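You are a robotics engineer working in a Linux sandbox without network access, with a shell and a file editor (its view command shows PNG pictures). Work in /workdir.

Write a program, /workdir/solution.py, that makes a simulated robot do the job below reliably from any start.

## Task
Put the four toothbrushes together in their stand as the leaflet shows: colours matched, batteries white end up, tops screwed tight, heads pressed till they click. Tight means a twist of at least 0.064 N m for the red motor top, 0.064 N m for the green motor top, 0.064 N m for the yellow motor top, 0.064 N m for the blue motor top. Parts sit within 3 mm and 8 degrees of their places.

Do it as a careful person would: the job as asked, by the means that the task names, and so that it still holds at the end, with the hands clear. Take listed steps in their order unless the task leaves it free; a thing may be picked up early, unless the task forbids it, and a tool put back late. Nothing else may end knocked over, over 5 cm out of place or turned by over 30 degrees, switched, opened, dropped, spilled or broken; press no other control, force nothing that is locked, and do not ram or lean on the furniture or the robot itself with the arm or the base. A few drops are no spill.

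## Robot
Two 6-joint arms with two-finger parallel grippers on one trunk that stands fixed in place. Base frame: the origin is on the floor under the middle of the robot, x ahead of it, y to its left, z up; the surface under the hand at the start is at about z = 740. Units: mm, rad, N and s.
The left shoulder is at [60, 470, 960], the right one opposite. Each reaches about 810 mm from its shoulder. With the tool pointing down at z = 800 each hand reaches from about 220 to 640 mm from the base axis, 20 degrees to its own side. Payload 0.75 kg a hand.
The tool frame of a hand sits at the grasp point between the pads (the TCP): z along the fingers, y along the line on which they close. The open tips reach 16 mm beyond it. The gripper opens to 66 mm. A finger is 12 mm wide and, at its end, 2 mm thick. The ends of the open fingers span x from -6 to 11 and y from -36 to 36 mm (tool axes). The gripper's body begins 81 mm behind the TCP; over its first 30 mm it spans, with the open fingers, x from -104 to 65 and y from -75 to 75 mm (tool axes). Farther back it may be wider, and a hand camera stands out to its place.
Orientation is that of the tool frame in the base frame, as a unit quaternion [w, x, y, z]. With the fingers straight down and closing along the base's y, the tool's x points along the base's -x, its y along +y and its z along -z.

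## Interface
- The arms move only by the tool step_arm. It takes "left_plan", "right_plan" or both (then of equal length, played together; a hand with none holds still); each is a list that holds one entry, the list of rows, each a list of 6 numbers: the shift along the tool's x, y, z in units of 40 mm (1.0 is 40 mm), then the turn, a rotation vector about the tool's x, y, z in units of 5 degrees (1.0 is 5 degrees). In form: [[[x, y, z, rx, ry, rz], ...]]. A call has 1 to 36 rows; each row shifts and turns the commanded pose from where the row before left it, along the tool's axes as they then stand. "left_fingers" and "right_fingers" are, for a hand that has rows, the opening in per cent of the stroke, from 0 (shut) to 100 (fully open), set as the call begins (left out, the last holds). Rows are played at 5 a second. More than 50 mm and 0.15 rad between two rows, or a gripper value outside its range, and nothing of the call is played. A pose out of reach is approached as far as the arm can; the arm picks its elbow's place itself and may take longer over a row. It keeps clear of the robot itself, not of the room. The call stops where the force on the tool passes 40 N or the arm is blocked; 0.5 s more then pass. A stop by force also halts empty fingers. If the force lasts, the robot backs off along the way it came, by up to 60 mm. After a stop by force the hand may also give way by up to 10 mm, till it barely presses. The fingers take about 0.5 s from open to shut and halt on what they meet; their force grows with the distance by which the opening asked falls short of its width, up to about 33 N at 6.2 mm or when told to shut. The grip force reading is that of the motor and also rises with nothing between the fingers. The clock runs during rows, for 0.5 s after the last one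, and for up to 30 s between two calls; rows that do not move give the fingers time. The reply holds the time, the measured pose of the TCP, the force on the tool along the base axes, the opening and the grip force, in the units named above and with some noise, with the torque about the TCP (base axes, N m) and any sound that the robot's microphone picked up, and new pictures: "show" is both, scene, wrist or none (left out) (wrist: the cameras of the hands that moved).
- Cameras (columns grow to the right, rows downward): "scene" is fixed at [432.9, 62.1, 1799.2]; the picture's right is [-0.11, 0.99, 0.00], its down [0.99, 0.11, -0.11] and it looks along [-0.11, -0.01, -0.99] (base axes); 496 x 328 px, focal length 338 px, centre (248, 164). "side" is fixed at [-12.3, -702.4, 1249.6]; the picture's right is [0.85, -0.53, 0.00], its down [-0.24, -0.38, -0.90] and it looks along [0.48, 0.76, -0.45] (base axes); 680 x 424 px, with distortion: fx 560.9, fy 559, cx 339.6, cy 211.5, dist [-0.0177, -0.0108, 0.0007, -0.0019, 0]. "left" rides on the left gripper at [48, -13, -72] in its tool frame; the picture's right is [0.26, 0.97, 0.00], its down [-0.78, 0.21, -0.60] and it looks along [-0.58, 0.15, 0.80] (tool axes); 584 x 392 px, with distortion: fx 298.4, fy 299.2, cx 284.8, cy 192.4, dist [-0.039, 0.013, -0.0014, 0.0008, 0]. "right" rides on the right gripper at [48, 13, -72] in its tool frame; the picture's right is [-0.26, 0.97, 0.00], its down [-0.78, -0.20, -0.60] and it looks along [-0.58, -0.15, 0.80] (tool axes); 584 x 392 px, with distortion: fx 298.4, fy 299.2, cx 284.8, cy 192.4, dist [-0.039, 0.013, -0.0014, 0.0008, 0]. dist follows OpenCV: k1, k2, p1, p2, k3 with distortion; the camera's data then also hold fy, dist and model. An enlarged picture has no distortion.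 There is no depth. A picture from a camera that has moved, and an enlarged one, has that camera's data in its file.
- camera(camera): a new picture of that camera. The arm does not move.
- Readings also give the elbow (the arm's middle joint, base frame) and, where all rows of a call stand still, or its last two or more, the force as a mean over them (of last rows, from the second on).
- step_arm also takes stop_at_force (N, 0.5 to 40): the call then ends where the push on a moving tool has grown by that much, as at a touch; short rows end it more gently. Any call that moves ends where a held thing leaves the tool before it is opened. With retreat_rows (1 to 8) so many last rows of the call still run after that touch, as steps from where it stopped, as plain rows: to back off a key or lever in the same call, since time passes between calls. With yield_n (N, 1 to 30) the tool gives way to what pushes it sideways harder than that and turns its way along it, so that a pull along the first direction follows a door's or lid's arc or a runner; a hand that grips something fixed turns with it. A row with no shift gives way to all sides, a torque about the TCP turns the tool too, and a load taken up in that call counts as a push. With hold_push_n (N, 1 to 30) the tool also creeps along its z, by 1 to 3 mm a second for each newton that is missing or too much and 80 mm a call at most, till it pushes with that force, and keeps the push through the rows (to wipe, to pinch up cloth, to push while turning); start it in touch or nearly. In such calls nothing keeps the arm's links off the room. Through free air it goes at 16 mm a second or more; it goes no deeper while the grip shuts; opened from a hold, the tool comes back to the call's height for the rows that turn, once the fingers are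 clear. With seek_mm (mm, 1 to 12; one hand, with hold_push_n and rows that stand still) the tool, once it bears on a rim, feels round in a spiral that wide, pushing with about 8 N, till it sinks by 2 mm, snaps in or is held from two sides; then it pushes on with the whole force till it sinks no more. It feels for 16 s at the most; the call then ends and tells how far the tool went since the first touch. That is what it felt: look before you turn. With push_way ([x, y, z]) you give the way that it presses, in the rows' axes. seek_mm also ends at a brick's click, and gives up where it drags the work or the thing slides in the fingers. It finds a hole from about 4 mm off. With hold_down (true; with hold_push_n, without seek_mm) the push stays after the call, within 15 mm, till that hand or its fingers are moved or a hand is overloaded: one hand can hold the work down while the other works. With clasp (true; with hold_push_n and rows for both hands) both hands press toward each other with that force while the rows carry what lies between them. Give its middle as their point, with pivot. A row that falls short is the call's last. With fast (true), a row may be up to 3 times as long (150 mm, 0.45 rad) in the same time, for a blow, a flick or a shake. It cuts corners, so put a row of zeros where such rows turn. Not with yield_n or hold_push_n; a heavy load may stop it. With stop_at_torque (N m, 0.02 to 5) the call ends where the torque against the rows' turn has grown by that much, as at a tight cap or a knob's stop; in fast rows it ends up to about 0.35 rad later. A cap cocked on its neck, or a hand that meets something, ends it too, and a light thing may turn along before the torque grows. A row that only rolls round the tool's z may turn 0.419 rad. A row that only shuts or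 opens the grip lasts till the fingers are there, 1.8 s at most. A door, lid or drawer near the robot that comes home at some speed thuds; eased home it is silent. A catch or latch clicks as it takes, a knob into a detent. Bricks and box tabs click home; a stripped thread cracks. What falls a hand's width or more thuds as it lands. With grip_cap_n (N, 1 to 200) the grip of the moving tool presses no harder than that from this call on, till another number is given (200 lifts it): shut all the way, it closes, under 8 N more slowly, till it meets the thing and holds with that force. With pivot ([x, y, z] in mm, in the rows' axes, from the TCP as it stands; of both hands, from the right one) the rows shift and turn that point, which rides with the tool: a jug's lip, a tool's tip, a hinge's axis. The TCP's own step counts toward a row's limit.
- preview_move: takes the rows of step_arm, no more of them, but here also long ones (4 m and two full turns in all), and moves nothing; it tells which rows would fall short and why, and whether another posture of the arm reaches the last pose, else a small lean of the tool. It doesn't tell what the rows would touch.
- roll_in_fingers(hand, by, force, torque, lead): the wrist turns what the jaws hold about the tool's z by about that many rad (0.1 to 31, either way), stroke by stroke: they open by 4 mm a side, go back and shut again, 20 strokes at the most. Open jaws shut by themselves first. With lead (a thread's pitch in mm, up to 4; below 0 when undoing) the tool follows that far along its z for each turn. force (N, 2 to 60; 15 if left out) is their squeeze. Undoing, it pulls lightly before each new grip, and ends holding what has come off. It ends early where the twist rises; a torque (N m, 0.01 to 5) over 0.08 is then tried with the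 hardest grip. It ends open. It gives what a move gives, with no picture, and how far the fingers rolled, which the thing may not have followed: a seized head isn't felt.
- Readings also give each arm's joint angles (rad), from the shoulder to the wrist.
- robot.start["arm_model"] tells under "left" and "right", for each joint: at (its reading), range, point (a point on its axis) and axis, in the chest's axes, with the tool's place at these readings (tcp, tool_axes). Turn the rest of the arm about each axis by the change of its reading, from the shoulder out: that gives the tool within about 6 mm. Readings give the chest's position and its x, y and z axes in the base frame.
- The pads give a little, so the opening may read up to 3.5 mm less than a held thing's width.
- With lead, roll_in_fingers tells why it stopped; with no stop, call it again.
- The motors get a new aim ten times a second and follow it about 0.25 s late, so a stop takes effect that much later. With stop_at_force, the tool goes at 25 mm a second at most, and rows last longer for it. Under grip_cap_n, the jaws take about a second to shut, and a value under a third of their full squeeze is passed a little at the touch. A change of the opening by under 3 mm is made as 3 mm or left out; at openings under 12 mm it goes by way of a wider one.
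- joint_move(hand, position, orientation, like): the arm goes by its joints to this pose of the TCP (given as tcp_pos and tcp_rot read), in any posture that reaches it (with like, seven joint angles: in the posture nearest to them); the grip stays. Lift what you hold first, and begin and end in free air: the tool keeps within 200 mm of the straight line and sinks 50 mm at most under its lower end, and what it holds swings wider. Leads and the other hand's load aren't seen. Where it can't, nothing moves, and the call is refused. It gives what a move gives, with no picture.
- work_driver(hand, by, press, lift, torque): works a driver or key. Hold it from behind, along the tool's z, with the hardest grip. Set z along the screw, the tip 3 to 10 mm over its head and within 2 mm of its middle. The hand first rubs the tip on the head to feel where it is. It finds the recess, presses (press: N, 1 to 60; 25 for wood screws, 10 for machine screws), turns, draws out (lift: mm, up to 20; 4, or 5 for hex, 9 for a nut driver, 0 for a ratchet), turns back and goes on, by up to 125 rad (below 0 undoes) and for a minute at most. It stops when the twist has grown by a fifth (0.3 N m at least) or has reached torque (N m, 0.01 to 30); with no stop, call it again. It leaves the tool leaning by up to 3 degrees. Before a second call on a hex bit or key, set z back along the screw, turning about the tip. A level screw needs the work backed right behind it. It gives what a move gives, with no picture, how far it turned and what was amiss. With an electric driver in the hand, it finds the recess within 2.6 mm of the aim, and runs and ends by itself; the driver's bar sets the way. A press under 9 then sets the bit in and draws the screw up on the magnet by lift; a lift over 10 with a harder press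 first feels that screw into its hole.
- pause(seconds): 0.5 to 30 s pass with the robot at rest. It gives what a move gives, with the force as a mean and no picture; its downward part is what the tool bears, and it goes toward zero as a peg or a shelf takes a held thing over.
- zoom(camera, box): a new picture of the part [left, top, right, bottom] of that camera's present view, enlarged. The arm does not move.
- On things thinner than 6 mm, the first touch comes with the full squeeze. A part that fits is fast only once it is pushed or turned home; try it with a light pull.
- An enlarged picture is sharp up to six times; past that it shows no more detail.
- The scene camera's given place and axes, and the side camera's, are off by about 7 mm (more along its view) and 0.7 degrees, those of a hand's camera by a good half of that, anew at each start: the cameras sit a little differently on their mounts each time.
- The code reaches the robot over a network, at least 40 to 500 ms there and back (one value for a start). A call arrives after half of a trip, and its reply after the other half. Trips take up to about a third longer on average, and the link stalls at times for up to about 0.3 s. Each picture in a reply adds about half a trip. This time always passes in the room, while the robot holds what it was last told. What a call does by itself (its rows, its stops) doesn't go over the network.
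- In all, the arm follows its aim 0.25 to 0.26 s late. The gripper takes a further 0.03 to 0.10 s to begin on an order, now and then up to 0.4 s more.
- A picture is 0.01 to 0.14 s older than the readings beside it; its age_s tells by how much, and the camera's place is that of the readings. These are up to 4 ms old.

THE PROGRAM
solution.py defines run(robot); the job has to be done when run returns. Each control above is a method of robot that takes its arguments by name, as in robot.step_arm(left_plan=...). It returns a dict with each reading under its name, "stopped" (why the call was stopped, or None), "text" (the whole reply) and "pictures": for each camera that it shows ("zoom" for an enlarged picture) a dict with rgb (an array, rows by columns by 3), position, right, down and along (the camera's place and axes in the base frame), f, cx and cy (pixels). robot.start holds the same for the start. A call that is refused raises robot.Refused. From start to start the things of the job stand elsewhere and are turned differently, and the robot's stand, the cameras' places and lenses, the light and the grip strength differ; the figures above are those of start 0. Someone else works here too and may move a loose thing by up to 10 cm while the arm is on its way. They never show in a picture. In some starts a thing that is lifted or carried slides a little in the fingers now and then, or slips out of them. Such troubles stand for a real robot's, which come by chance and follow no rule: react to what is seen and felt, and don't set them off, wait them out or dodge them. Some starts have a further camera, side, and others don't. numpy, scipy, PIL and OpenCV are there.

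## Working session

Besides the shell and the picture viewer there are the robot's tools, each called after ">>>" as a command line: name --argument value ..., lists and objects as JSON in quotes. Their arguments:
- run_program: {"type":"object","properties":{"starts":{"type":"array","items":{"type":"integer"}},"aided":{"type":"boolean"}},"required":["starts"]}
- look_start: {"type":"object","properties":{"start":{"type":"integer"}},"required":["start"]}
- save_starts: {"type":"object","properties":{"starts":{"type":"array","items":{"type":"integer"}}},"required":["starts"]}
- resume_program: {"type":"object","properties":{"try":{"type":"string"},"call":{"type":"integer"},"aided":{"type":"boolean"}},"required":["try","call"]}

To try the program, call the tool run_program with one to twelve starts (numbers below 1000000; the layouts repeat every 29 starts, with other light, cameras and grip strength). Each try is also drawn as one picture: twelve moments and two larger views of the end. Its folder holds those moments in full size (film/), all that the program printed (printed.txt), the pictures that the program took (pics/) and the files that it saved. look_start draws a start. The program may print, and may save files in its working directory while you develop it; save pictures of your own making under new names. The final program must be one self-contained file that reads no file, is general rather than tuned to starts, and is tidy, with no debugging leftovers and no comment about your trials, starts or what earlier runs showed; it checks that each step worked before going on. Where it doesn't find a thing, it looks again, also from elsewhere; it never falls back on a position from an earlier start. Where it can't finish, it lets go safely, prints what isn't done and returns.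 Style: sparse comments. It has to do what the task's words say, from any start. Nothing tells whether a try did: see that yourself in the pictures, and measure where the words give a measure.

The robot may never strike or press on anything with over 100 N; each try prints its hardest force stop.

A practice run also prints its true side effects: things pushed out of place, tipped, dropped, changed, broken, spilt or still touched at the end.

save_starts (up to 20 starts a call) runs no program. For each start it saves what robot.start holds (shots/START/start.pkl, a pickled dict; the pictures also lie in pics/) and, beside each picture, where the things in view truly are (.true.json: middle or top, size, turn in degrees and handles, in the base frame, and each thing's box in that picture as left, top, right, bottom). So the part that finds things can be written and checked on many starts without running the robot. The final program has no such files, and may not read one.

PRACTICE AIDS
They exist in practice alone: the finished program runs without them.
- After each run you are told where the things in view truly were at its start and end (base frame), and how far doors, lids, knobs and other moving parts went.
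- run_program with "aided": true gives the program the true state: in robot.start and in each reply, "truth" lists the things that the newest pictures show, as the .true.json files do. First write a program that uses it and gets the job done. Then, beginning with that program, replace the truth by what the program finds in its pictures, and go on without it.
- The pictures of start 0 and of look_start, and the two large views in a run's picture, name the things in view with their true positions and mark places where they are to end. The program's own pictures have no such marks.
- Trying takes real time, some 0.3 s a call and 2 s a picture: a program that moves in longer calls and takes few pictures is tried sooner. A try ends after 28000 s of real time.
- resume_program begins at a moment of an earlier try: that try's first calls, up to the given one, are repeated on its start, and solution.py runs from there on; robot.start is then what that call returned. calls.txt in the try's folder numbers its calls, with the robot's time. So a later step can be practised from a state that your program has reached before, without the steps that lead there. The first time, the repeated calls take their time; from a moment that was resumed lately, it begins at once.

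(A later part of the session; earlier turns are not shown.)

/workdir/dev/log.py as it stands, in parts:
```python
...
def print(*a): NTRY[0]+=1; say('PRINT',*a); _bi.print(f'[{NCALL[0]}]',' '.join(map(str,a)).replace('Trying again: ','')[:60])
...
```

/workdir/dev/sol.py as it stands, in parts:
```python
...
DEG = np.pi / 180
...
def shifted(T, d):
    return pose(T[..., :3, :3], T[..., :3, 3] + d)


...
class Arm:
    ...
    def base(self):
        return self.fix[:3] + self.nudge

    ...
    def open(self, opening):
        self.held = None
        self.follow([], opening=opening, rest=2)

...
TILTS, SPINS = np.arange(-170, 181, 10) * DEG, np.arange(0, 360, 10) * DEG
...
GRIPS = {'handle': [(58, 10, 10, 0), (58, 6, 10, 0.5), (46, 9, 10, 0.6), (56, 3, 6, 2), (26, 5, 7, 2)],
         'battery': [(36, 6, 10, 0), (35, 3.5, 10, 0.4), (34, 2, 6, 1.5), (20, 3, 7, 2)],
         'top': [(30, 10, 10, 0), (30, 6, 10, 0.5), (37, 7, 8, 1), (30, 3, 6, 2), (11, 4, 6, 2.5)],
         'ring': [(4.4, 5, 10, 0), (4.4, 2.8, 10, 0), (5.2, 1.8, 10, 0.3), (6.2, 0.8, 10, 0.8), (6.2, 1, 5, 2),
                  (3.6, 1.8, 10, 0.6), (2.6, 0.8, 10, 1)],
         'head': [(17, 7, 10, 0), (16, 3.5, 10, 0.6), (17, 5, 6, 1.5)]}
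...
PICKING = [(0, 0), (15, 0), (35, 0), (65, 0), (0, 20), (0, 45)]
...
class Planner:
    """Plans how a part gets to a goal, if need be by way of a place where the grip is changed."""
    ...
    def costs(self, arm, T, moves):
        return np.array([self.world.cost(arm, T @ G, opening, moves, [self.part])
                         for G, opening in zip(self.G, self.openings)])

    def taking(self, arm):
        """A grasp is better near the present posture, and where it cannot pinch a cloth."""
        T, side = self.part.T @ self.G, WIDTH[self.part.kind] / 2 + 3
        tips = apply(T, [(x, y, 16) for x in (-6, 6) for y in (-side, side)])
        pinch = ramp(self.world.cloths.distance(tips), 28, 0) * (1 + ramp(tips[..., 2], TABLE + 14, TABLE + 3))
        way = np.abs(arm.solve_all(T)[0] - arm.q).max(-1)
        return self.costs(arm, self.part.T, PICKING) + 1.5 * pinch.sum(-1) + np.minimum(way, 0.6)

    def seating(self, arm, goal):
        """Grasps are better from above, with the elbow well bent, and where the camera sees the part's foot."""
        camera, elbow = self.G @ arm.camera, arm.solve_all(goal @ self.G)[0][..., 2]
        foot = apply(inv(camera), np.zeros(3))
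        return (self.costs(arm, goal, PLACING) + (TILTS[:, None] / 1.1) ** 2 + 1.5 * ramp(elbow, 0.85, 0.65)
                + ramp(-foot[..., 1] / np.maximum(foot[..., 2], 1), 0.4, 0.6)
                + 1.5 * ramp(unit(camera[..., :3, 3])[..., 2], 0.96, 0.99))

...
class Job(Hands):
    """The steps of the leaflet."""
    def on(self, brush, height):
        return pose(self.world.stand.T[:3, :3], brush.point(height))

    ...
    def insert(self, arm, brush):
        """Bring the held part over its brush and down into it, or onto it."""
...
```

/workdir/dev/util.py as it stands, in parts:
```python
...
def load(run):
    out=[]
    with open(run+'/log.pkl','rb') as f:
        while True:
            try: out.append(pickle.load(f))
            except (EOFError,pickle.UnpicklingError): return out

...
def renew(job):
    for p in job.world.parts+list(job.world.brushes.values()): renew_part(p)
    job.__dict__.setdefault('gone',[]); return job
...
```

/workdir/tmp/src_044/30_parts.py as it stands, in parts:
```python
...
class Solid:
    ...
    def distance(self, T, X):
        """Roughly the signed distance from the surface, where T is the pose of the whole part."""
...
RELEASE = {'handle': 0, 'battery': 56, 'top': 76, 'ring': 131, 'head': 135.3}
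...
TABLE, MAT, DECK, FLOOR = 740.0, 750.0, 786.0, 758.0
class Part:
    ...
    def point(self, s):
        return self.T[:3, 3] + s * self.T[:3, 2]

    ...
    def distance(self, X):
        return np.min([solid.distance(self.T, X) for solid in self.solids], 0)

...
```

View /workdir/tmp/m.png

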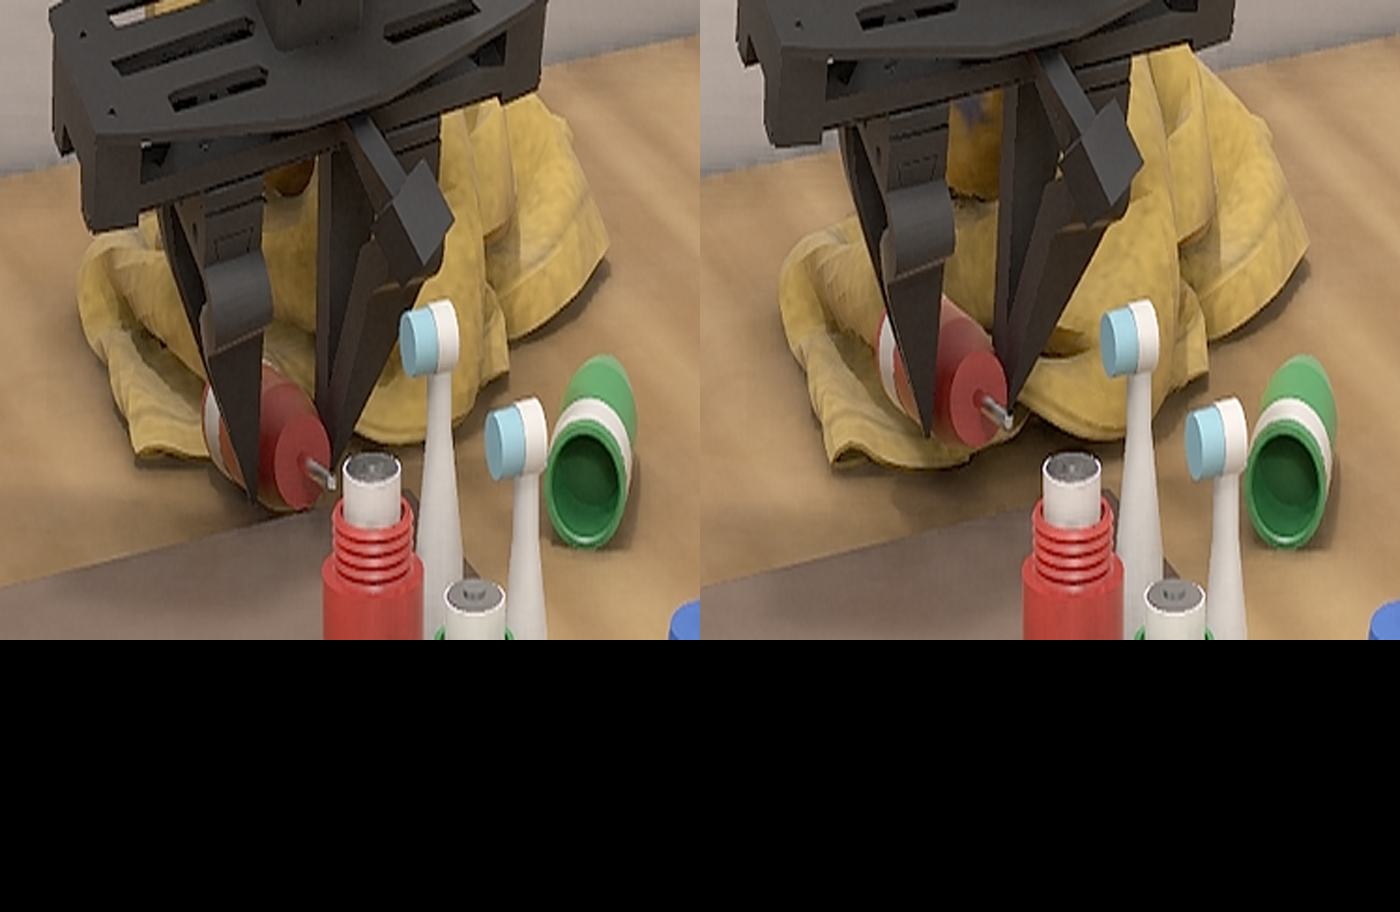

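```bash
cd /workdir && cat src/60_handling.py
```

```text
# ---------------------------------------------------------------- moving about and handling parts

PARK = np.array([0, -0.8, 2, 0, 1.5, 0])
# changes of shoulder and elbow that take the hand up and in
RAISES = [np.array([0, -a, b, 0, 0, 0]) for a, b in
          ((0.04, 0), (0.12, 0), (0.2, 0), (0.3, 0.15), (0.42, 0.15), (0.6, 0.4))]
# views in the stand's axes for the left arm: x, y, distance, heading, tilt, roll
CALIBRATION = [(0, 60, 330, 40, 20, -40), (0, 90, 260, 45, 15, -95), (0, 60, 260, 45, 10, 15),
               (0, 60, 260, -20, 45, 20), (0, 30, 260, 70, 35, -40), (0, -30, 280, 30, 50, -30),
               (0, 30, 220, 0, 25, -80), (0, -40, 240, 40, 15, 30)]
SURVEY = [(-140, -20, 310, 80, 15, 0), (-80, 60, 320, 45, 0, 0), (-150, 250, 300, -50, 5, 0),
          (-60, 270, 320, 0, -5, 0), (110, 280, 320, 35, 15, 0), (110, 280, 340, -20, 20, 0)]
LOOSE = ([(kind, colour) for kind in ('top', 'handle') for colour in COLOURS] + [('battery', 'purple')] * 4
         + [('head', 'cyan')] * 4 + [('ring', colour) for colour in COLOURS])


class Hands:
    """Both arms, their eyes and what they know of the table."""

    def __init__(self, robot):
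        self.link = Link(robot)
        self.arms = [Arm(self.link, side) for side in ('left', 'right')]
        self.eyes = Eyes(self.link, self.arms)
        self.world, self.loose, self.gone, self.stale, self.surveys = None, list(LOOSE), [], True, 0

    def other(self, arm):
        return self.arms[arm is self.arms[0]]

    def room(self, arm, poses, opening=0):
        """The room that a hand has at some poses, also from parts that were just let go."""
        newcomers = [brush.newcomer for brush in self.world.brushes.values() if brush.newcomer not in (None, arm.held)]
        balls = np.vstack([self.other(arm).bulk(), *(part.balls(part.T) - [0, 0, 0, 3] for part in newcomers)])
        return self.world.room(np.array(poses), arm.balls(opening), [arm.held], balls)

    def swing(self, arm, q, **options):
        """Go to a posture over everything that is in the way."""
        arm.correct(-arm.nudge)
        best = (np.inf,)
        for i, j in sorted(np.ndindex(len(RAISES), len(RAISES)), key=sum):
            stops = [arm.q, arm.q + RAISES[i], q + RAISES[j], q][i == 0:]
            stops[0] = arm.q
            path = [p for a, b in zip(stops, stops[1:]) for p in arm.swing(b, a)]
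            fine = np.linspace([arm.q] + path[:-1], path, 3)[1:].swapaxes(0, 1).reshape(-1, 6)
            poses = np.array([arm.T] + [arm.tool(p) for p in fine])
            room = self.room(arm, poses, options.get('opening', 0))
            gone = np.r_[0, np.cumsum(norm(np.diff(poses[:, :3, 3], axis=0)))]
            lack = (np.min([room[0] + 0.2 * gone, room[-1] + 0.2 * (gone[-1] - gone)], 0).clip(None, 22) - room).max()
            if lack < best[0] - 1 and ((arm.low < fine) & (fine < arm.high + 0.05))[:, 1:3].all():
                best = (lack, path, room.min() - min(room[0], room[-1], 2))
            if lack < 2:
                break
        if len(best) == 1 or best[2] < 0:
            raise Trouble('no free way was found')
        return arm.follow(best[1], **options)

    def travel(self, arm, T, alone=True, **options):
        q = arm.solve(T, 0.01)
        if q is None:
            raise Trouble('a pose is out of reach')
        if alone:
            self.park(self.other(arm))
        return self.swing(arm, q, **options)

    def park(self, arm):
        if np.abs(arm.q - PARK).max() > 0.15:
            self.swing(arm, PARK)

    def back_out(self, arm, distance, prefer, spreads, ample):
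        """Go along the straight way that leaves the most room."""
        cones = [unit(UP + circle(0, spread, count=8)[0]) for spread in spreads]
        ways = np.vstack([unit(prefer), UP, -arm.T[:3, 2], *cones])
        rooms = [self.room(arm, shifted(arm.T, np.outer([0.15, 0.3, 0.5, 0.75, 1], way) * distance))
                 .clip(None, ample).mean() + 1.5 * way @ prefer for way in ways]
        for k in np.argsort(rooms)[::-1]:
            path = arm.straight(shifted(arm.T, distance * ways[k]), 12)
            if path:
                return arm.follow(path)

    def withdraw(self, arm, distance=45, prefer=UP):
        """Back out till the hand is clear enough to swing."""
        self.back_out(arm, distance, prefer, (0.4, 1), 6)
        if self.room(arm, [arm.T])[0] < 9:
            self.back_out(arm, 25, UP / 3, (0.4, 1, 3), 15)

    def view(self, arm, reply=None):
        reply = reply or self.link.call('camera', camera=arm.side)
        return self.eyes.hand_view(arm, reply['pictures'][arm.side], self.world.things())

    def watch(self, spy, target, skip, poses=(), tried=()):
        """Post a hand where it sees a point from aside while the other goes through some poses."""
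        world, other = self.world, self.other(spy)
        R = tool_axes(np.arange(-100, 101, 10) * DEG, np.arange(25, 66, 10)[:, None] * DEG).reshape(-1, 3, 3)
        T = np.array([spy.aim(target, distance, axes) for axes in R for distance in (190, 225, 260)])
        sights = apply(T, spy.camera[:3, 3]) - target
        rays = pose(np.array([turn_onto(UP, way) for way in unit(sights)]), target)
        beam = np.c_[np.outer(np.arange(8, 170, 7), UP), np.full(24, 4)]
        hand = placed((*poses, other.T)[0], other.balls())
        free = np.min([world.room(shifted(rays, -lower * UP), beam, skip, hand, False) for lower in (0, 28)], 0)
        behind = world.leaflet.distance(apply(rays, np.outer(np.arange(40, 400, 20), -UP))).min(1)
        cost = (world.cost(spy, T, STROKE, [(0, 0), (30, 0)], other=other.bulk(*poses), margin=6)
                + 3 * ramp(free, 8, -8) + ramp(behind, 30, 10) + 12 * (rays[:, 2, 2] - 0.36) ** 2 + norm(sights) / 150)
        for eye in tried:
            cost += 3 * ramp(unit(sights) @ unit(eye - target), 0.85, 0.97)
        for _ in range(4):
            k = cost.argmin()
            try:
                return self.view(spy, self.travel(spy, T[k], alone=False, opening=STROKE, rest=2, show='wrist'))
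            except Trouble:
                cost[norm(T[:, :3, 3] - T[k, :3, 3]) < 50] = np.inf
        raise Trouble(f'the {spy.side} hand finds no place to watch from')

    def tour(self, arm, stations, turn=0):
        views = []
        for x, y, distance, heading, tilt, roll in stations:
            R = tool_axes(arm.sign * (heading + turn) * DEG, tilt * DEG) @ rot_z(-arm.sign * roll * DEG)
            T = arm.aim(apply(self.world.stand.T, [x, -arm.sign * y, DECK - 8]), distance, R)
            if arm.solve(T) is not None and T[2, 3] > FLOOR + 120:
                try:
                    views.append(self.view(arm, self.travel(arm, T, opening=STROKE, rest=2, show='wrist')))
                except Trouble:
                    continue
        return views

    def calibrate(self):
        for arm in self.arms:
            arm.follow(arm.swing(PARK))
        self.scene_views()
        self.world = World(self.eyes.stand)
        for arm in self.arms:
            for turn in (0, 15, -15):
                if len(arm.sightings) < 6:
                    self.tour(arm, CALIBRATION, turn)
            if len(arm.sightings) < 6:
                raise Trouble(f'the {arm.side} hand does not see the stand')

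    def scene_views(self):
        for name in ['scene', 'scene'] + ['side'] * ('side' in self.eyes.gains):
            try:
                return self.eyes.fixed_views(name)
            except Trouble:
                continue
        if self.world is None:
            raise Trouble('the stand is not to be seen')
        return []

    def survey(self):
        """Find all loose parts afresh, each time from somewhat other places."""
        turn = (0, 18, -18)[self.surveys % 3]
        views = [view for arm in self.arms[::-1] for view in self.tour(arm, SURVEY, turn)]
        for arm in self.arms:
            self.park(arm)
        self.identify(views + self.scene_views())

    def identify(self, views):
        world = self.world
        world.leaflet = world.leaflet or Leaflet(views, world.stand)
        outlines = [cloth_outline(view) for view in views]
        for view, outline in zip(views, outlines):
            view.hidden |= outline
        world.cloths = Cloths(views, outlines)
        spots = world.bare(grid((200, 780), (-520, 620), 4))
        former, world.parts, self.surveys = world.parts, [], self.surveys + 1
        for kind, colour in self.loose:
            former = [old for old in former if all(norm(old.middle - part.middle) > 15 for part in world.parts)]
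            part = next((old for old in former if (old.kind, old.colour) == (kind, colour)), None)
            for skip in (self.gone, [])[not self.gone:]:
                found = search(kind, colour, views, spots, world, world.things(), [world.leaflet, *skip],
                               0.2 if part else 0.1)
                if found:
                    part = found.at(shifted(found.T, -world.stand.distance(found.hull()).min() * UP))
                    break
            world.parts += [part] if part else []
        world.cloths = Cloths(views, outlines, world.parts)
        self.stale = len(world.parts) < len(self.loose) and self.surveys < 3

    def forget(self, part):
        """A part is not where it was thought to be, so the next survey looks elsewhere first."""
        self.world.parts = [other for other in self.world.parts if other is not part]
        self.gone, self.stale = self.gone[-3:] + [part], True

    def refind(self, part, view, radius):
        """Seek a part near its last place in one view."""
        world, others = self.world, self.world.things(part)
        starts = [shifted(part.T, min(radius / 3, 7) * way) for way in (0 * UP, EX, -EX, EY, -EY)]
        perched, spots = world.perched(part), around(part.middle, radius, 1.5 + radius / 50)
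        spots = world.bare(spots) if radius > 50 else spots
        found = not perched and search(part.kind, part.colour, [view], spots, world, others)

        def fit(trial):
            share = fit_part(trial, [view], resting(trial, 5, 2), (6, 3.5, 2, 1.2, 0.8), others)
            return share - 0.02 * abs(world.stand.distance(trial.hull()).min()) * (not perched), trial

        share, best = best_fit(fit, [part.at(T) for T in starts] + [found] * bool(found), 0.02, loose=True)
        part.T = best.T if share > 0.47 else part.T
        return share > 0.47

    def audit(self, view, but):
        """Make sure that the loose parts in a view are still where they were."""
        for part in self.world.parts:
            X, normals, names = part.surface()
            own = (names == part.colour) & (apply(part.T, X)[:, 2] > part.middle[2] - 6)
            uv = view.project(apply(part.T, X[own]))
            in_sight = view.shows(uv, 15).all() and norm(view.eye - part.middle) < 400
            if in_sight and part is not but and not self.world.perched(part):
                evidence = Evidence([view], self.world.things(part))
                spots = around(part.T[:3, 3], 6, 3) + part.T[2, 3] * UP
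                shown = evidence.share(part.colour, spots, X[own] @ part.T[:3, :3].T).max()
                seen = view.at(evidence.free[0], uv).mean()
                hides_itself = part.kind == 'battery' and abs(unit(view.eye - part.middle) @ part.axis) > 0.9
                if seen > 0.8 and shown < 0.05 and not hides_itself and not self.refind(part, view, 120):
                    self.forget(part)
                    raise Trouble(f'the {part} has been moved')

    def measure(self, arm, part, view):
        """Measure a loose part and its neighbours in a hand's view. False if it lies elsewhere."""
        world, before, axis = self.world, part.middle, part.axis
        if not self.refind(part, view, 20) and not self.refind(part, view, 130):
            self.forget(part)
            raise Trouble(f'the {part} is not where it was')
        if norm(part.middle - before) > 30:
            return False
        close = self.eyes.close_up(arm, swollen(part.hull(), 10))
        self.refind(part, close, 6)
        if part.kind == 'ring':
            part.T = right_way_up(part, close, axis)
        if not world.perched(part):
            sunk = np.clip(-world.stand.distance(part.hull()).min(), -5, 5) * UP
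            part.T, view.T = shifted(part.T, sunk), shifted(view.T, sunk)
            arm.correct(sunk)
        self.audit(view, part)
        for other in world.parts:
            if other is not part and norm(other.middle - part.middle) < 100:
                trial = copy(other)
                if fit_part(trial, [view], resting(trial, 3, 0.3), (5, 3, 1.5, 1), world.things(other)) > 0.55:
                    other.T = trial.T
        return True

    def plan(self, arms, part, goal, avoid):
        """The best move for a part. A ring that cannot be turned over also fits the other way up."""
        move = Planner(self.world, arms, part, avoid).plan(goal)
        if part.kind == 'ring' and part.axis[2] < -0.5 and (move.cost > 30 or len(avoid) > 3):
            part.T = part.T @ RING_OVER
            move = Planner(self.world, arms, part, avoid).plan(goal)
        if move.cost == np.inf:
            if not self.world.perched(part):
                self.forget(part)
            raise Trouble(f'there is no way to take the {part}')
        return move

    def grip(self, part, goal, avoid):
        """Close a hand on a part with a grasp that suits the goal, or a place where the grip can be changed."""
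        move = self.plan(self.arms, part, goal, avoid)
        for attempt in range(5):
            arm = move.arm
            view = self.view(arm, self.travel(arm, self.standoff(part, move), opening=move.opening,
                                              rest=2, show='wrist'))
            measured = self.measure(arm, part, view)
            move = self.plan([arm] if attempt > 1 and measured else self.arms, part, goal, avoid)
            way = twist(arm.T, self.standoff(part, move), arm.T[:3, 3])
            if measured and move.arm is arm and norm(way[:3]) < 35 and norm(way[3:]) < 25 * DEG:
                break
        else:
            raise Trouble(f'no grasp of the {part} was settled on')
        T = part.T @ move.take
        avoid.append(move.take)
        if norm(way[:3]) > 4 or norm(way[3:]) > 3 * DEG:
            arm.settle(backed(self.standoff(part, move), -10), 10, 3.5, 9, T[:3, 2], opening=move.opening)
        arm.settle(backed(T, 8), 10, 1.2, 3, T[:3, 2], opening=move.opening)
        arm.settle(T, 4, 1.5, 1.5)
        arm.close(WIDTH[part.kind])
        arm.held, arm.hold = part, shifted(inv(move.give), apply(inv(arm.T), T[:3, 3]) * [1, 0, 1])
        arm.refresh()
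        return move

    def standoff(self, part, move):
        T = part.T @ move.take
        proud = 16 - apply(inv(T), part.hull())[:, 2].min()
        for back in np.arange(proud + 26, 0, -8):
            if move.arm.solve(backed(T, back), 0.03) is not None:
                break
        return backed(T, back)

    def see_held(self, arm, own, second=None, others=()):
        """Measure how a part sits in the fingers, even if it has slid or swung in them. False if it is not seen.
        A second view, of the other hand, also tells where the fingers are."""
        part, views = arm.held, [own, second] if second else [own]
        if arm.reading('gripper_width') < 2:
            raise Trouble(f'the {part} has slipped out')
        if second:
            arm.doubt = arm.doubt + 0.4 * np.eye(3)
            own.doubt, second.doubt = 0 * arm.doubt, arm.doubt + self.other(arm).doubt

        def fit(trial, play=(1.5, 0.8, 1.5, 1.5, 4, 1.5)):
            share = fit_part(trial, views, certainty(play, arm.T[:3, :3]), others=others, focus=0)
            return share * (trial.distance(apply(arm.T, 10 * UP)) < 8), trial, views[-1].slip

        best = best_fit(fit, [copy(part)])
        if best[0] < 0.6:
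            other = best_fit(partial(fit, play=(3, 0.8, 3, 1.5, 8, 1.5)), map(part.at, slides(arm, views, others)))
            best = other if other[0] > best[0] + 0.08 else best
        share, found, slip = best
        if share > 0.36:
            arm.hold = inv(arm.T) @ found.T
            arm.correct(arm.doubt @ np.linalg.solve(second.doubt, slip) if second else 0)
        return share > 0.36

    def set_down(self, arm, goal, opening):
        part = arm.held
        reply = self.travel(arm, shifted(goal @ inv(arm.hold), 40 * UP), rest=2, show='wrist')
        view = self.view(arm, reply)
        self.audit(view, part)
        self.see_held(arm, view)
        self.see_held(arm, self.eyes.close_up(arm, swollen(part.hull(), 10)))
        T = goal @ inv(arm.hold)
        if self.world.cost(arm, shifted(T, 3 * UP), opening, PLACING[:1], [part]) == np.inf:
            T = shifted(arm.T, (part.at(goal).hull()[:, 2].min() - part.hull()[:, 2].min()) * UP)
        arm.line(shifted(T, 25 * UP), 8)
        arm.line(shifted(T, 6 * UP), 6)
        arm.bear_down(1.5, rest=7)
        arm.open(opening)
        part.T = shifted(goal, (part.middle - apply(goal, part.length / 2 * UP)) * [1, 1, 0])
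        self.withdraw(arm, prefer=-arm.T[:3, 2])

    def put_away(self, arm):
        """Set down whatever a hand holds on the handiest free spot, at need just as it sits in the fingers."""
        part, opening = arm.held, WIDTH[arm.held.kind] + 10
        for as_held, drop in product((False, True), (0, 4, 10, 20)):
            goals = [T @ pose(rot_z(SPINS)) for T in Planner(self.world, [arm], part).rest_poses(as_held)]
            goals = shifted(np.concatenate(goals), drop * UP)
            cost = self.world.cost(arm, goals @ inv(arm.hold), opening, PLACING, [part])
            cost += 30 * bool(drop) * goals[:, 2, 2]
            if cost.min() < np.inf:
                self.stale = self.stale or as_held or drop > 0
                return self.set_down(arm, goals[cost.argmin()], opening)
        raise Trouble(f'there is no place for the {part}')

    def let_go(self):
        """Bring both hands to a safe, empty state, whatever has happened."""
        for arm in sorted(self.arms, key=lambda arm: -arm.T[2, 3]):
            for _ in range(3):
                try:
                    if arm.held and arm.reading('gripper_width') < 2:
                        self.forget(arm.held)
                        arm.held = None
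                    if not arm.held and arm.opening == 0:
                        arm.open(arm.reading('gripper_width') + 9)
                    if self.room(arm, [arm.T])[0] < 12:
                        self.withdraw(arm, prefer=UP if arm.held else -arm.T[:3, 2])
                    if arm.held:
                        self.put_away(arm)
                    break
                except FAILURES:
                    self.stale = True


def swollen(X, margin):
    return X + margin * unit(X - X.mean(0))
```

```bash
cd /workdir && python3 - <<'EOF'
import cv2,numpy as np,glob
tiles=[]
for r in sorted(glob.glob('runs/04[45]_*'))+['runs/041_start161','runs/035_start132']+[f'runs/043_start{s}' for s in (171,172,173,174,175)]:
    f=cv2.imread(r+'/film.png')
    if f is None: print('none',r); continue
    a,b=f[:200,:320],f[400:600,960:]
    d=cv2.absdiff(cv2.GaussianBlur(a,(0,0),1),cv2.GaussianBlur(b,(0,0),1)).max(2)
    t=np.uint8(b*.45); t[...,2]=np.maximum(t[...,2],np.clip((d.astype(int)-6)*14,0,255))
    cv2.putText(t,r[-3:],(10,40),0,.7,(255,255,255),2); tiles.append(t[:,40:])
tiles+=[tiles[0]*0]*(-len(tiles)%6)
cv2.imwrite('tmp/m.png',np.vstack([np.hstack(tiles[k:k+6]) for k in range(0,len(tiles),6)]))
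EOF
ls runs/041_start161 runs/035_start132 | head -20; grep -n "MOUNT top red" -A12 runs/041_start161/log.txt runs/035_start132/log.txt | cut -c1-200
```

```text
runs/035_start132:
calls.txt
film.png
log.pkl
log.txt
printed.txt
solution.py
state_121.pkl
state_160.pkl
state_182.pkl
state_205.pkl
state_229.pkl
state_253.pkl
state_295.pkl
state_324.pkl
state_363.pkl
state_426.pkl
state_43.pkl
state_469.pkl
state_496.pkl
runs/041_start161/log.txt:292:[335 776s] === MOUNT top red brush
runs/041_start161/log.txt-293-[335 776s]  plan red top left cost 7.02 take -70 give -70 open 34.00 tip s 34.61 
runs/041_start161/log.txt-294-[337 788s]  view 382_left unlocated
runs/041_start161/log.txt-295-[338 788s]  measure red top True moved [-1.5 -2.9  1.4] tilt 81 nudge [ 0.   0.  -0.4] [0.82, 0.12, 0.15, 0.17, 0.31, 0.1, 0.82, 0.14] 
runs/041_start161/log.txt-296-[338 788s]  plan red top left cost 6.07 take -60 give -60 open 36.00 tip s 27.00 
runs/041_start161/log.txt-297-[339 791s]  settle [1.6 0.8 5. ] n 1 bend 1.08
runs/041_start161/log.txt-298-[341 794s]  settle [-0.1  0.   1.1] n 2 bend 1.09
runs/041_start161/log.txt-299-[345 799s]  settle [ 0.5 -0.   1. ] n 4 bend 1.10
runs/041_start161/log.txt-300-[346 800s]  closed 24.50 24.00
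runs/041_start161/log.txt-301-[347 802s]  insert
runs/041_start161/log.txt-302-[348 806s]   offer
runs/041_start161/log.txt-303-[348 806s]    draw way [0.7 0.7 0. ] lean 7.00
runs/041_start161/log.txt-304-[349 812s]     view 395_right innov [-0.2 -1.   0.5] nudge [-0.2 -1.   0.5]
--
runs/035_start132/log.txt:302:[363 757s] === MOUNT top red brush
runs/035_start132/log.txt-303-[363 757s]  plan red top left cost 5.78 take -70 give -70 open 36.00 tip s 26.58 
runs/035_start132/log.txt-304-[365 769s]  view 413_left unlocated
runs/035_start132/log.txt-305-[366 769s]  measure red top True moved [-3.1 -5.   4.4] tilt 81 nudge [ 0.   0.  -0.4] [0.8, 0.32, 0.09, 0.8, 0.4, 0.8, 0.8, 0.65] TRUE [558.0, 347.0, 758.0] t82 y158.0
runs/035_start132/log.txt-306-[366 769s]  plan red top left cost 4.68 take -60 give -60 open 36.00 tip s 25.00 
runs/035_start132/log.txt-307-[367 772s]  settle [ 0.8  1.3 -4. ] n 1 bend 0.88
runs/035_start132/log.txt-308-[369 775s]  settle [ 0.8 -0.2  2.5] n 2 bend 0.92
runs/035_start132/log.txt-309-[373 779s]  settle [1.2 2.  1.7] n 4 bend 0.94
runs/035_start132/log.txt-310-[374 780s]  closed 24.40 33.20
runs/035_start132/log.txt-311-[375 782s]  insert
runs/035_start132/log.txt-312-[376 786s]   offer
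runs/035_start132/log.txt-313-[376 786s]    draw way [0.7 0.7 0. ] lean 7.00
runs/035_start132/log.txt-314-[377 792s]     view 425_right innov [-0.6  0.1  0.8] nudge [-0.6  0.   0.7]
--
runs/035_start132/log.txt:364:[426 889s] === MOUNT top red brush
runs/035_start132/log.txt-365-[426 889s]  plan red top left cost 3.18 take 10 give 10 open 36.00 tip s 20.15 
runs/035_start132/log.txt-366-[428 902s]  view 479_left innov [-0.2 -0.1  0.3] nudge [-0.2 -0.1  0.3]
runs/035_start132/log.txt-367-[429 902s]  measure red top True moved [-1.8 -2.4  0.5] tilt 4 nudge [-0.2 -0.1  0.3] [0.64, 0.11, 0.61, 0.05, 0.67, 0.78, 0.78, 0.78] TRUE [482.0, 97.0, 877.0] t4 y100.0
runs/035_start132/log.txt-368-[429 902s]  plan red top left cost 2.78 take 10 give 10 open 36.00 tip s 20.15 
runs/035_start132/log.txt-369-[430 904s]  settle [-2.  -1.4 -3.2] n 1 bend 0.79
runs/035_start132/log.txt-370-[434 910s]  settle [-0.6 -0.1  1.1] n 4 bend 0.88
runs/035_start132/log.txt-371-[435 911s]  settle [1.1 0.9 0.6] n 1 bend 0.90
runs/035_start132/log.txt-372-[436 912s]  closed 25.10 32.90
runs/035_start132/log.txt-373-[437 914s]  insert
runs/035_start132/log.txt-374-[438 915s]   offer
runs/035_start132/log.txt-375-[438 915s]    draw way [ 0.7 -0.7  0. ] lean 7.00
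runs/035_start132/log.txt-376-[439 921s]     view 490_right innov [-0.3  0.   0.7] nudge [-0.3  0.   0.6]
```

View /workdir/tmp/m.png

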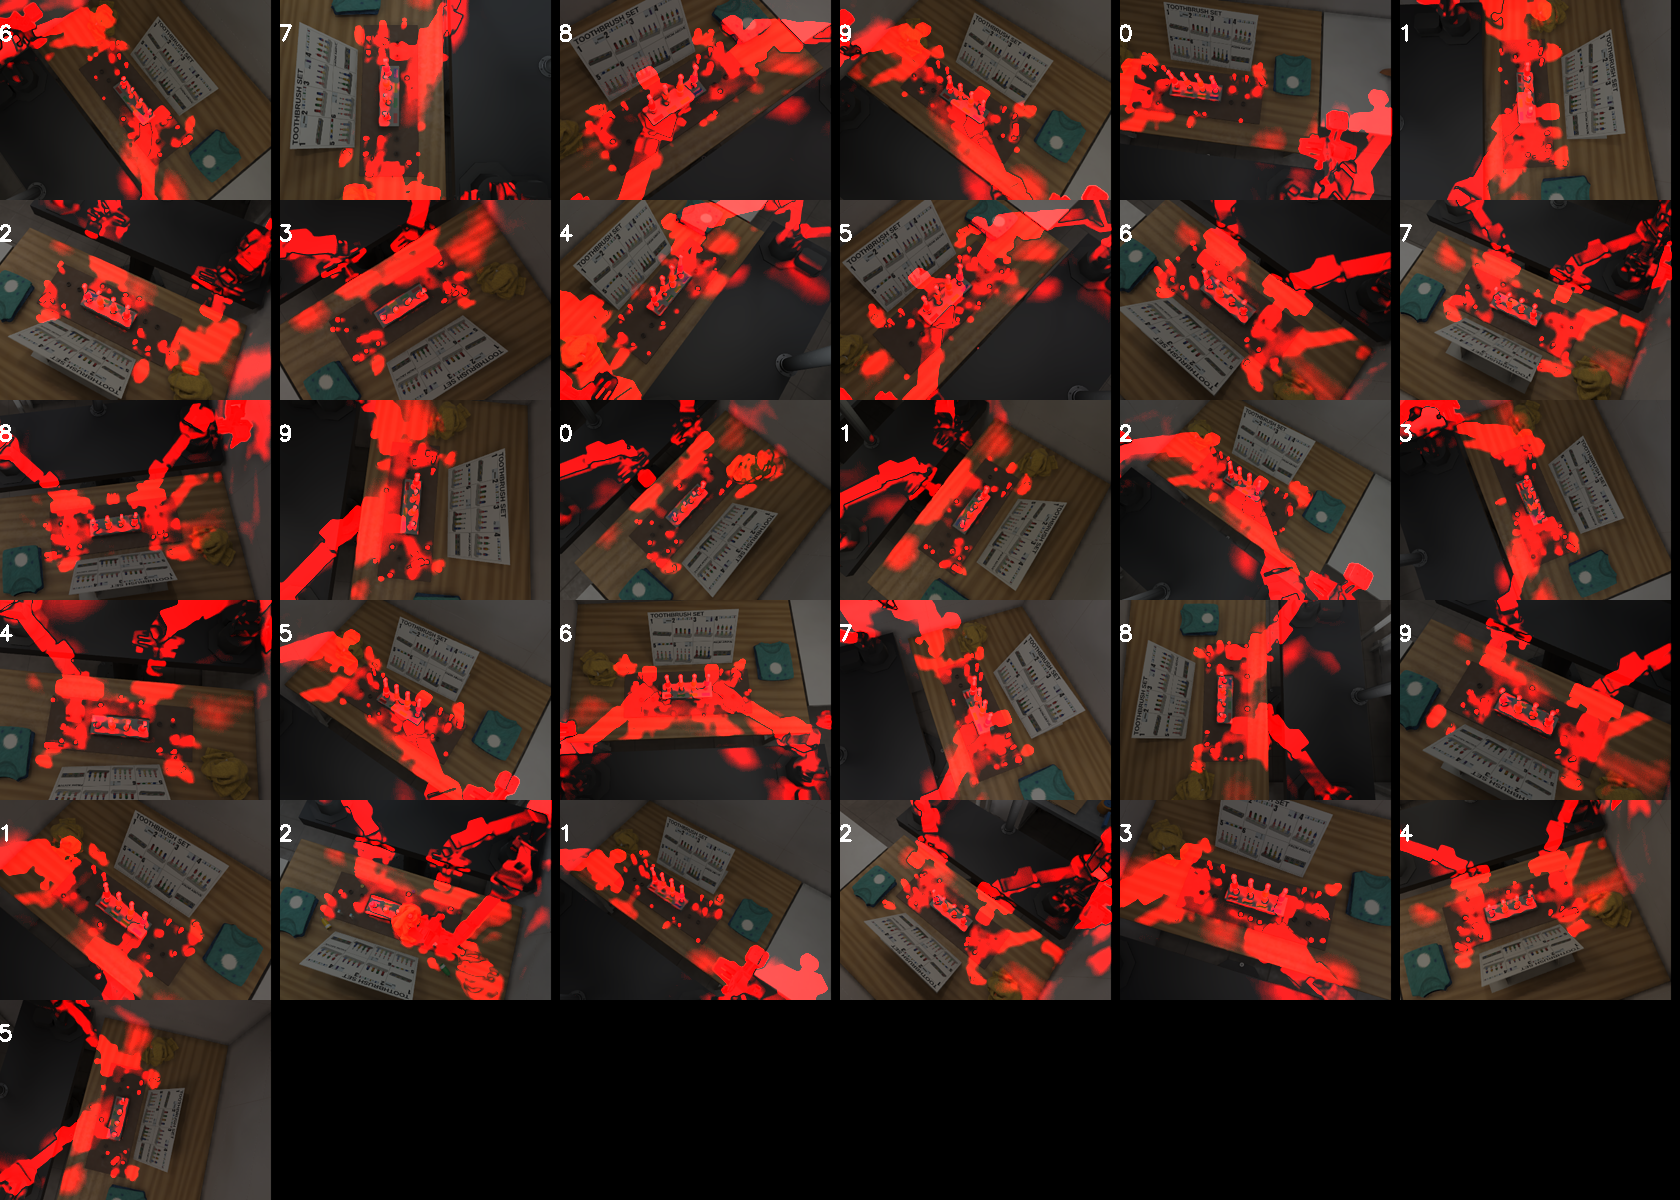

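```bash
cd /workdir && export OMP_NUM_THREADS=1 OPENBLAS_NUM_THREADS=1 && ls runs/041_start161 | tr '\n' ' '; cat dev/util.py | head -60; grep -n "'top'" src/30_parts.py; sed -n 1,36p src/38_hand.py; grep -n "def cloth_outline" -A22 src/50_finding.py
```

```text
calls.txt film.png log.pkl log.txt printed.txt solution.py state_118.pkl state_142.pkl state_169.pkl state_193.pkl state_216.pkl state_242.pkl state_273.pkl state_307.pkl state_335.pkl state_365.pkl state_389.pkl state_424.pkl state_43.pkl state_452.pkl state_526.pkl state_555.pkl state_595.pkl state_67.pkl state_707.pkl state_743.pkl state_767.pkl state_790.pkl state_801.pkl state_843.pkl state_866.pkl state_893.pkl state_92.pkl state_920.pkl state_949.pkl import sys,json,glob,pickle,os; sys.path.insert(0,'/workdir'); sys.path.insert(0,'/workdir/dev')
from sol import *
import sol
from mont import mont
np.set_printoptions(precision=2,suppress=True,linewidth=170)
def loadpic(f):
    p=json.load(open(f[:-4]+'.json')); p['rgb']=cv2.imread(f)[:,:,::-1].copy(); return p
def canvas(v,k=1): return cv2.resize(np.clip(v.rgb[:,:,::-1]*255,0,255).astype(np.uint8),None,fx=k,fy=k,interpolation=cv2.INTER_CUBIC)
def dots(im,v,X,col=(255,0,255),k=1):
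    for u in v.project(X[v.depth(X)>5]): cv2.circle(im,tuple(np.round(((u+.5)*k-.5)*8).astype(int)),5,col,-1,cv2.LINE_AA,3)
    return im
def load(run):
    out=[]
    with open(run+'/log.pkl','rb') as f:
        while True:
            try: out.append(pickle.load(f))
            except (EOFError,pickle.UnpicklingError): return out

def logview(run,x):
    v=View(loadpic(run+'/'+x['file']),x['gains']); v.T=x['T']
    if 'hidden' in x: v.hidden=np.unpackbits(x['hidden'])[:v.hidden.size].reshape(v.hidden.shape).astype(v.hidden.dtype)
    return v
def showfit(v,parts,k=1):
    im=canvas(v,k)
    for p in parts: dots(im,v,p.edges(v).X,k=k)
    return im
def renew_part(p):
    if p.kind=='brush':
        kinds,slack=p.kinds,p.slack; p.kinds,p.solids,p.length=[],[],0
        for k in kinds: p.add(k)
        p.slack=slack; p.__dict__.setdefault('draws',[])
        if os.environ.get('NOSHAFT') and 'top' in kinds: p.solids[2].colours[-1]=''
    else: p.solids=SHAPES[p.kind]
    return p
def renew(job):
    for p in job.world.parts+list(job.world.brushes.values()): renew_part(p)
    job.__dict__.setdefault('gone',[]); return job
def angle(a,b): return np.arccos(np.clip(unit(a)@unit(b),-1,1))
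90:    'top': [Solid([(0, 12.95, 'own'), (4, 13.15, 'white'), (10, 13.3, 'white'), (16.8, 13.2, 'own'),
95:LENGTH = {'handle': 80, 'battery': 50, 'top': 80, 'ring': 8.8, 'head': 69}
96:WIDTH = {'handle': 25.8, 'battery': 14.2, 'top': 26, 'ring': 16.8, 'head': 14.1}
98:ENTRY = {'handle': 28, 'battery': 80, 'top': 80, 'ring': 150, 'head': 150}
99:RELEASE = {'handle': 0, 'battery': 56, 'top': 76, 'ring': 131, 'head': 135.3}
100:SEAT = {'handle': 0, 'battery': 38, 'top': 70, 'ring': 126.4, 'head': 135.3}
203:        self.slack, self.newcomer = 2 * (kind == 'top'), None


# ---------------------------------------------------------------- the hand's shape

# rows of z, half width, thickness, and how far the inner face stands back
FINGER = np.array([(16.5, 6.2, 2.2, 0), (-32, 22, 21, 8), (-48, 28, 24, 9), (-74, 23, 24, 12)])


def finger_corners(opening, side):
    return np.array([[1 + way * x, side * (opening / 2 + y), z] for z, half, thick, back in FINGER
                     for x, y in ((half - 0.85 * back, back), (half - 0.3 * back, thick)) for way in (-1, 1)])


def finger_balls():
    balls, z = [], 15.3
    while z > -70:
        half, thick = (np.interp(-z, -FINGER[:, 0], FINGER[:, k]) for k in (1, 2))
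        r = 0.55 * thick
        balls += [(1 + x, 0.57 * thick, z, r) for x in np.linspace(-1, 1, 3) * (half - 0.85 * r)]
        z -= 1.2 * r + 1.5
    return np.array(balls)


FINGER_BALLS = finger_balls()
BODY_BALLS = np.array([(x, y, -85, 17) for x in (-13, 13) for y in np.linspace(-61, 61, 9)]
                      + [(x, y, z, 19) for x, z in ((-93, -109), (-71, -120)) for y in (-9, 9)]
                      + [(-40, 0, -120, 16)] + [(0, 0, z, 31) for z in range(-110, -201, -18)])


def hand_balls(opening, sign):
    """The hand as balls in the tool's axes: rows of x, y, z and radius."""
    finger = FINGER_BALLS + [0, opening / 2, 0, 0]
    camera = [(52, 14 * sign, -82, 13), (34, 12 * sign, -88, 8)]
    return np.vstack([finger, finger * [1, -1, 1, 1], camera, BODY_BALLS])
70:def cloth_outline(view):
71-    """The patches in the colours of the towel and the shirt that are too large to be parts."""
72-    outline = np.zeros_like(view.hidden)
73-    for name, breadth in (('towel', 10), ('shirt', 3)):
74-        mask = np.uint8(cv2.blur(view.map(name), (7, 7)) > 0.4) & (view.hidden == 0)
75-        for contour in cv2.findContours(mask, cv2.RETR_EXTERNAL, cv2.CHAIN_APPROX_SIMPLE)[0]:
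76-            scale = view.f / view.depth(view.cast(contour.mean((0, 1)), MAT + 30))
77-            if cv2.contourArea(contour) > 1500 * scale ** 2:
78-                patch = cv2.drawContours(0 * mask, [cv2.convexHull(contour) if name == 'shirt' else contour], 0, 1, -1)
79-                cut = not view.shows(contour[:, 0] + np.array([[[4, 4]], [[-4, -4]]]), 0).all()
80-                if distance_transform_edt(patch).max() > (2 if cut else 3) * breadth * scale:
81-                    outline |= cv2.dilate(patch, np.ones((5, 5), np.uint8))
82-    return outline
83-
84-
85-class Cloths:
86-    """The space that the towel and the shirt take up, carved from their outlines."""
87-    CELL, CORNER, SIZE = 8, np.array([150, -700, TABLE + 4]), (88, 184, 24)
88-
89-    def __init__(self, views, outlines, parts=()):
90-        X = np.float32(self.CORNER + self.CELL * np.moveaxis(np.indices(self.SIZE), 0, -1))
91-        seen, outlined, tinted, towel = np.zeros((4,) + self.SIZE, np.float32)
92-        for view, outline in zip(views, outlines):
```

```bash
cd /workdir && export OMP_NUM_THREADS=1 OPENBLAS_NUM_THREADS=1 && sed -n 90,93p src/30_parts.py; grep -n "towel" src/20_vision.py; cat > tmp/cl1.py <<'EOF'
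import sys; sys.path.insert(0,'/workdir/dev')
from util import *
def getjob(run,s):
    job=Job.__new__(Job); job.__dict__.update(pickle.load(open(f'/workdir/runs/{run}/state_{s}.pkl','rb'))); renew(job)
    L={x['n']:x for x in load('/workdir/runs/'+run) if x['kind']=='call'}
    job.link.readings=next(L[k]['r'] for k in range(s,0,-1) if k in L and L[k].get('r') and 'left_tcp_pos' in L[k]['r'])
    return job
if __name__=='__main__':
    job=getjob('041_start161',335); w=job.world
    p=next(p for p in w.parts if p.kind=='top' and p.colour=='red')
    print(p.point(0),p.axis,p.middle)
    p.T=shifted(p.T,np.array([-1.5,-2.9,1.4]))
    print([p.point(h).round(0) for h in (0,30,37,45)])
    for z in (TABLE+4,TABLE+12,TABLE+20):
        print('z',z,' x:',np.arange(534,615,8))
        for y in np.arange(404,330,-8): print(y,w.cloths.distance(np.array([[x,y,z] for x in np.arange(534,615,8)])).round(0))
    pl=Planner(w,job.arms,p); a=job.arms[0]; goal=job.on(w.brushes['red'],RELEASE['top'])
    tk,se=pl.taking(a),pl.seating(a,goal); base=pl.costs(a,p.T,PICKING)
    for g in range(len(pl.G)):
        tot=(tk+pl.own)[g].min(-1)+se[g].min(-1); k=tot.argmin(); s=tk[g,k].argmin()
        print(GRIPS['top'][g],'tilt',round(TILTS[k]/DEG),'tot',tot[k].round(2),'take',tk[g,k,s].round(2),'base',base[g,k,s].round(2),'seat',se[g,k].min().round(2),(p.T@pl.G[g,k,s])[:3,2])
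EOF
python3 tmp/cl1.py
```

```text
    'top': [Solid([(0, 12.95, 'own'), (4, 13.15, 'white'), (10, 13.3, 'white'), (16.8, 13.2, 'own'),
                   (18, 12.95, 'own'), (40, 12.95, 'own'), (56.2, 9.4, 'own'), (56.2, 2, ''), (80, 2)])],
    'ring': [Solid([(0, 8.4, 'own'), (8.8, 8.4)], bore=[(0, 2.6, -1), (8.8, 2.6, 1)])],
    'head': [Solid([(0, 7, 'white'), (19.5, 7.05, 'white'), (44, 3.7, 'white'), (57, 3.6)]),
8:        'towel': (45, 8, 0.53), 'shirt': (182, 28, 0.2)}
[559.81 401.16 753.28] [ 0.01 -0.99  0.11] [560.35 361.4  757.55]
[array([558., 398., 755.]), array([559., 368., 758.]), array([559., 361., 759.]), array([559., 354., 759.])]
z 744.0  x: [534 542 550 558 566 574 582 590 598 606 614]
404 [8. 0. 0. 8. 8. 8. 0. 0. 0. 0. 0.]
396 [11.  8.  8. 11. 16.  8.  0.  0.  0.  0.  0.]
388 [18. 16. 16. 18. 16.  8.  0.  8.  8.  0.  0.]
380 [23. 24. 24. 25. 18. 11.  8. 11. 11.  8.  8.]
372 [29. 30. 32. 29. 23. 18. 16. 18. 14. 11. 11.]
364 [36. 37. 39. 34. 29. 25. 24. 24. 20. 18. 18.]
356 [43. 44. 45. 40. 36. 33. 32. 30. 27. 25. 25.]
348 [51. 51. 51. 47. 43. 41. 39. 37. 34. 33. 33.]
340 [58. 59. 58. 54. 51. 49. 46. 44. 42. 41. 41.]
332 [66. 66. 64. 61. 58. 56. 53. 51. 49. 49. 49.]
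z 752.0  x: [534 542 550 558 566 574 582 590 598 606 614]
404 [0. 0. 8. 8. 8. 8. 0. 0. 0. 0. 0.]
396 [ 8.  8. 11. 14. 11.  8.  0.  0.  0.  0.  0.]
388 [11. 14. 18. 20. 14.  8.  0.  0.  0.  0.  0.]
380 [18. 20. 24. 24. 18. 11.  8.  8.  8.  0.  0.]
372 [25. 27. 30. 29. 23. 18. 16. 14. 11.  8.  8.]
364 [33. 34. 37. 34. 29. 25. 24. 20. 18. 16. 16.]
356 [41. 42. 44. 40. 36. 33. 30. 27. 25. 24. 24.]
348 [49. 49. 51. 47. 43. 41. 37. 34. 33. 32. 32.]
340 [57. 57. 58. 54. 51. 47. 44. 42. 41. 40. 40.]
332 [64. 65. 64. 61. 58. 54. 51. 49. 49. 48. 48.]
z 760.0  x: [534 542 550 558 566 574 582 590 598 606 614]
404 [0. 0. 0. 8. 8. 0. 0. 0. 0. 0. 0.]
396 [ 0.  8.  8. 11.  8.  0.  0.  0.  0.  0.  0.]
388 [ 8. 11. 16. 18. 11.  8.  0.  0.  0.  0.  0.]
380 [16. 18. 23. 23. 18. 11.  8.  8.  0.  0.  0.]
372 [24. 25. 29. 29. 23. 18. 16. 11.  8.  8.  8.]
364 [32. 33. 36. 34. 29. 25. 23. 18. 16. 16. 16.]
356 [40. 41. 43. 40. 36. 33. 29. 25. 24. 24. 24.]
348 [48. 49. 51. 47. 43. 40. 36. 33. 32. 32. 32.]
340 [56. 57. 58. 54. 51. 47. 43. 41. 40. 40. 40.]
332 [64. 64. 64. 61. 58. 54. 51. 49. 48. 48. 48.]
(30, 10, 10, 0) tilt -60 tot 7.01 take 4.32 base 1.88 seat 2.69 [ 0.08  0.41 -0.91]
(30, 6, 10, 0.5) tilt -60 tot 6.65 take 3.49 base 1.74 seat 2.66 [ 0.08  0.41 -0.91]
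(37, 7, 8, 1) tilt -70 tot 6.75 take 2.74 base 1.5 seat 3.01 [ 0.09  0.24 -0.97]
(30, 3, 6, 2) tilt -60 tot 7.77 take 3.1 base 1.74 seat 2.66 [ 0.08  0.41 -0.91]
(11, 4, 6, 2.5) tilt -50 tot 13.65 take 8.14 base 3.25 seat 3.01 [ 0.2   0.56 -0.8 ]
```

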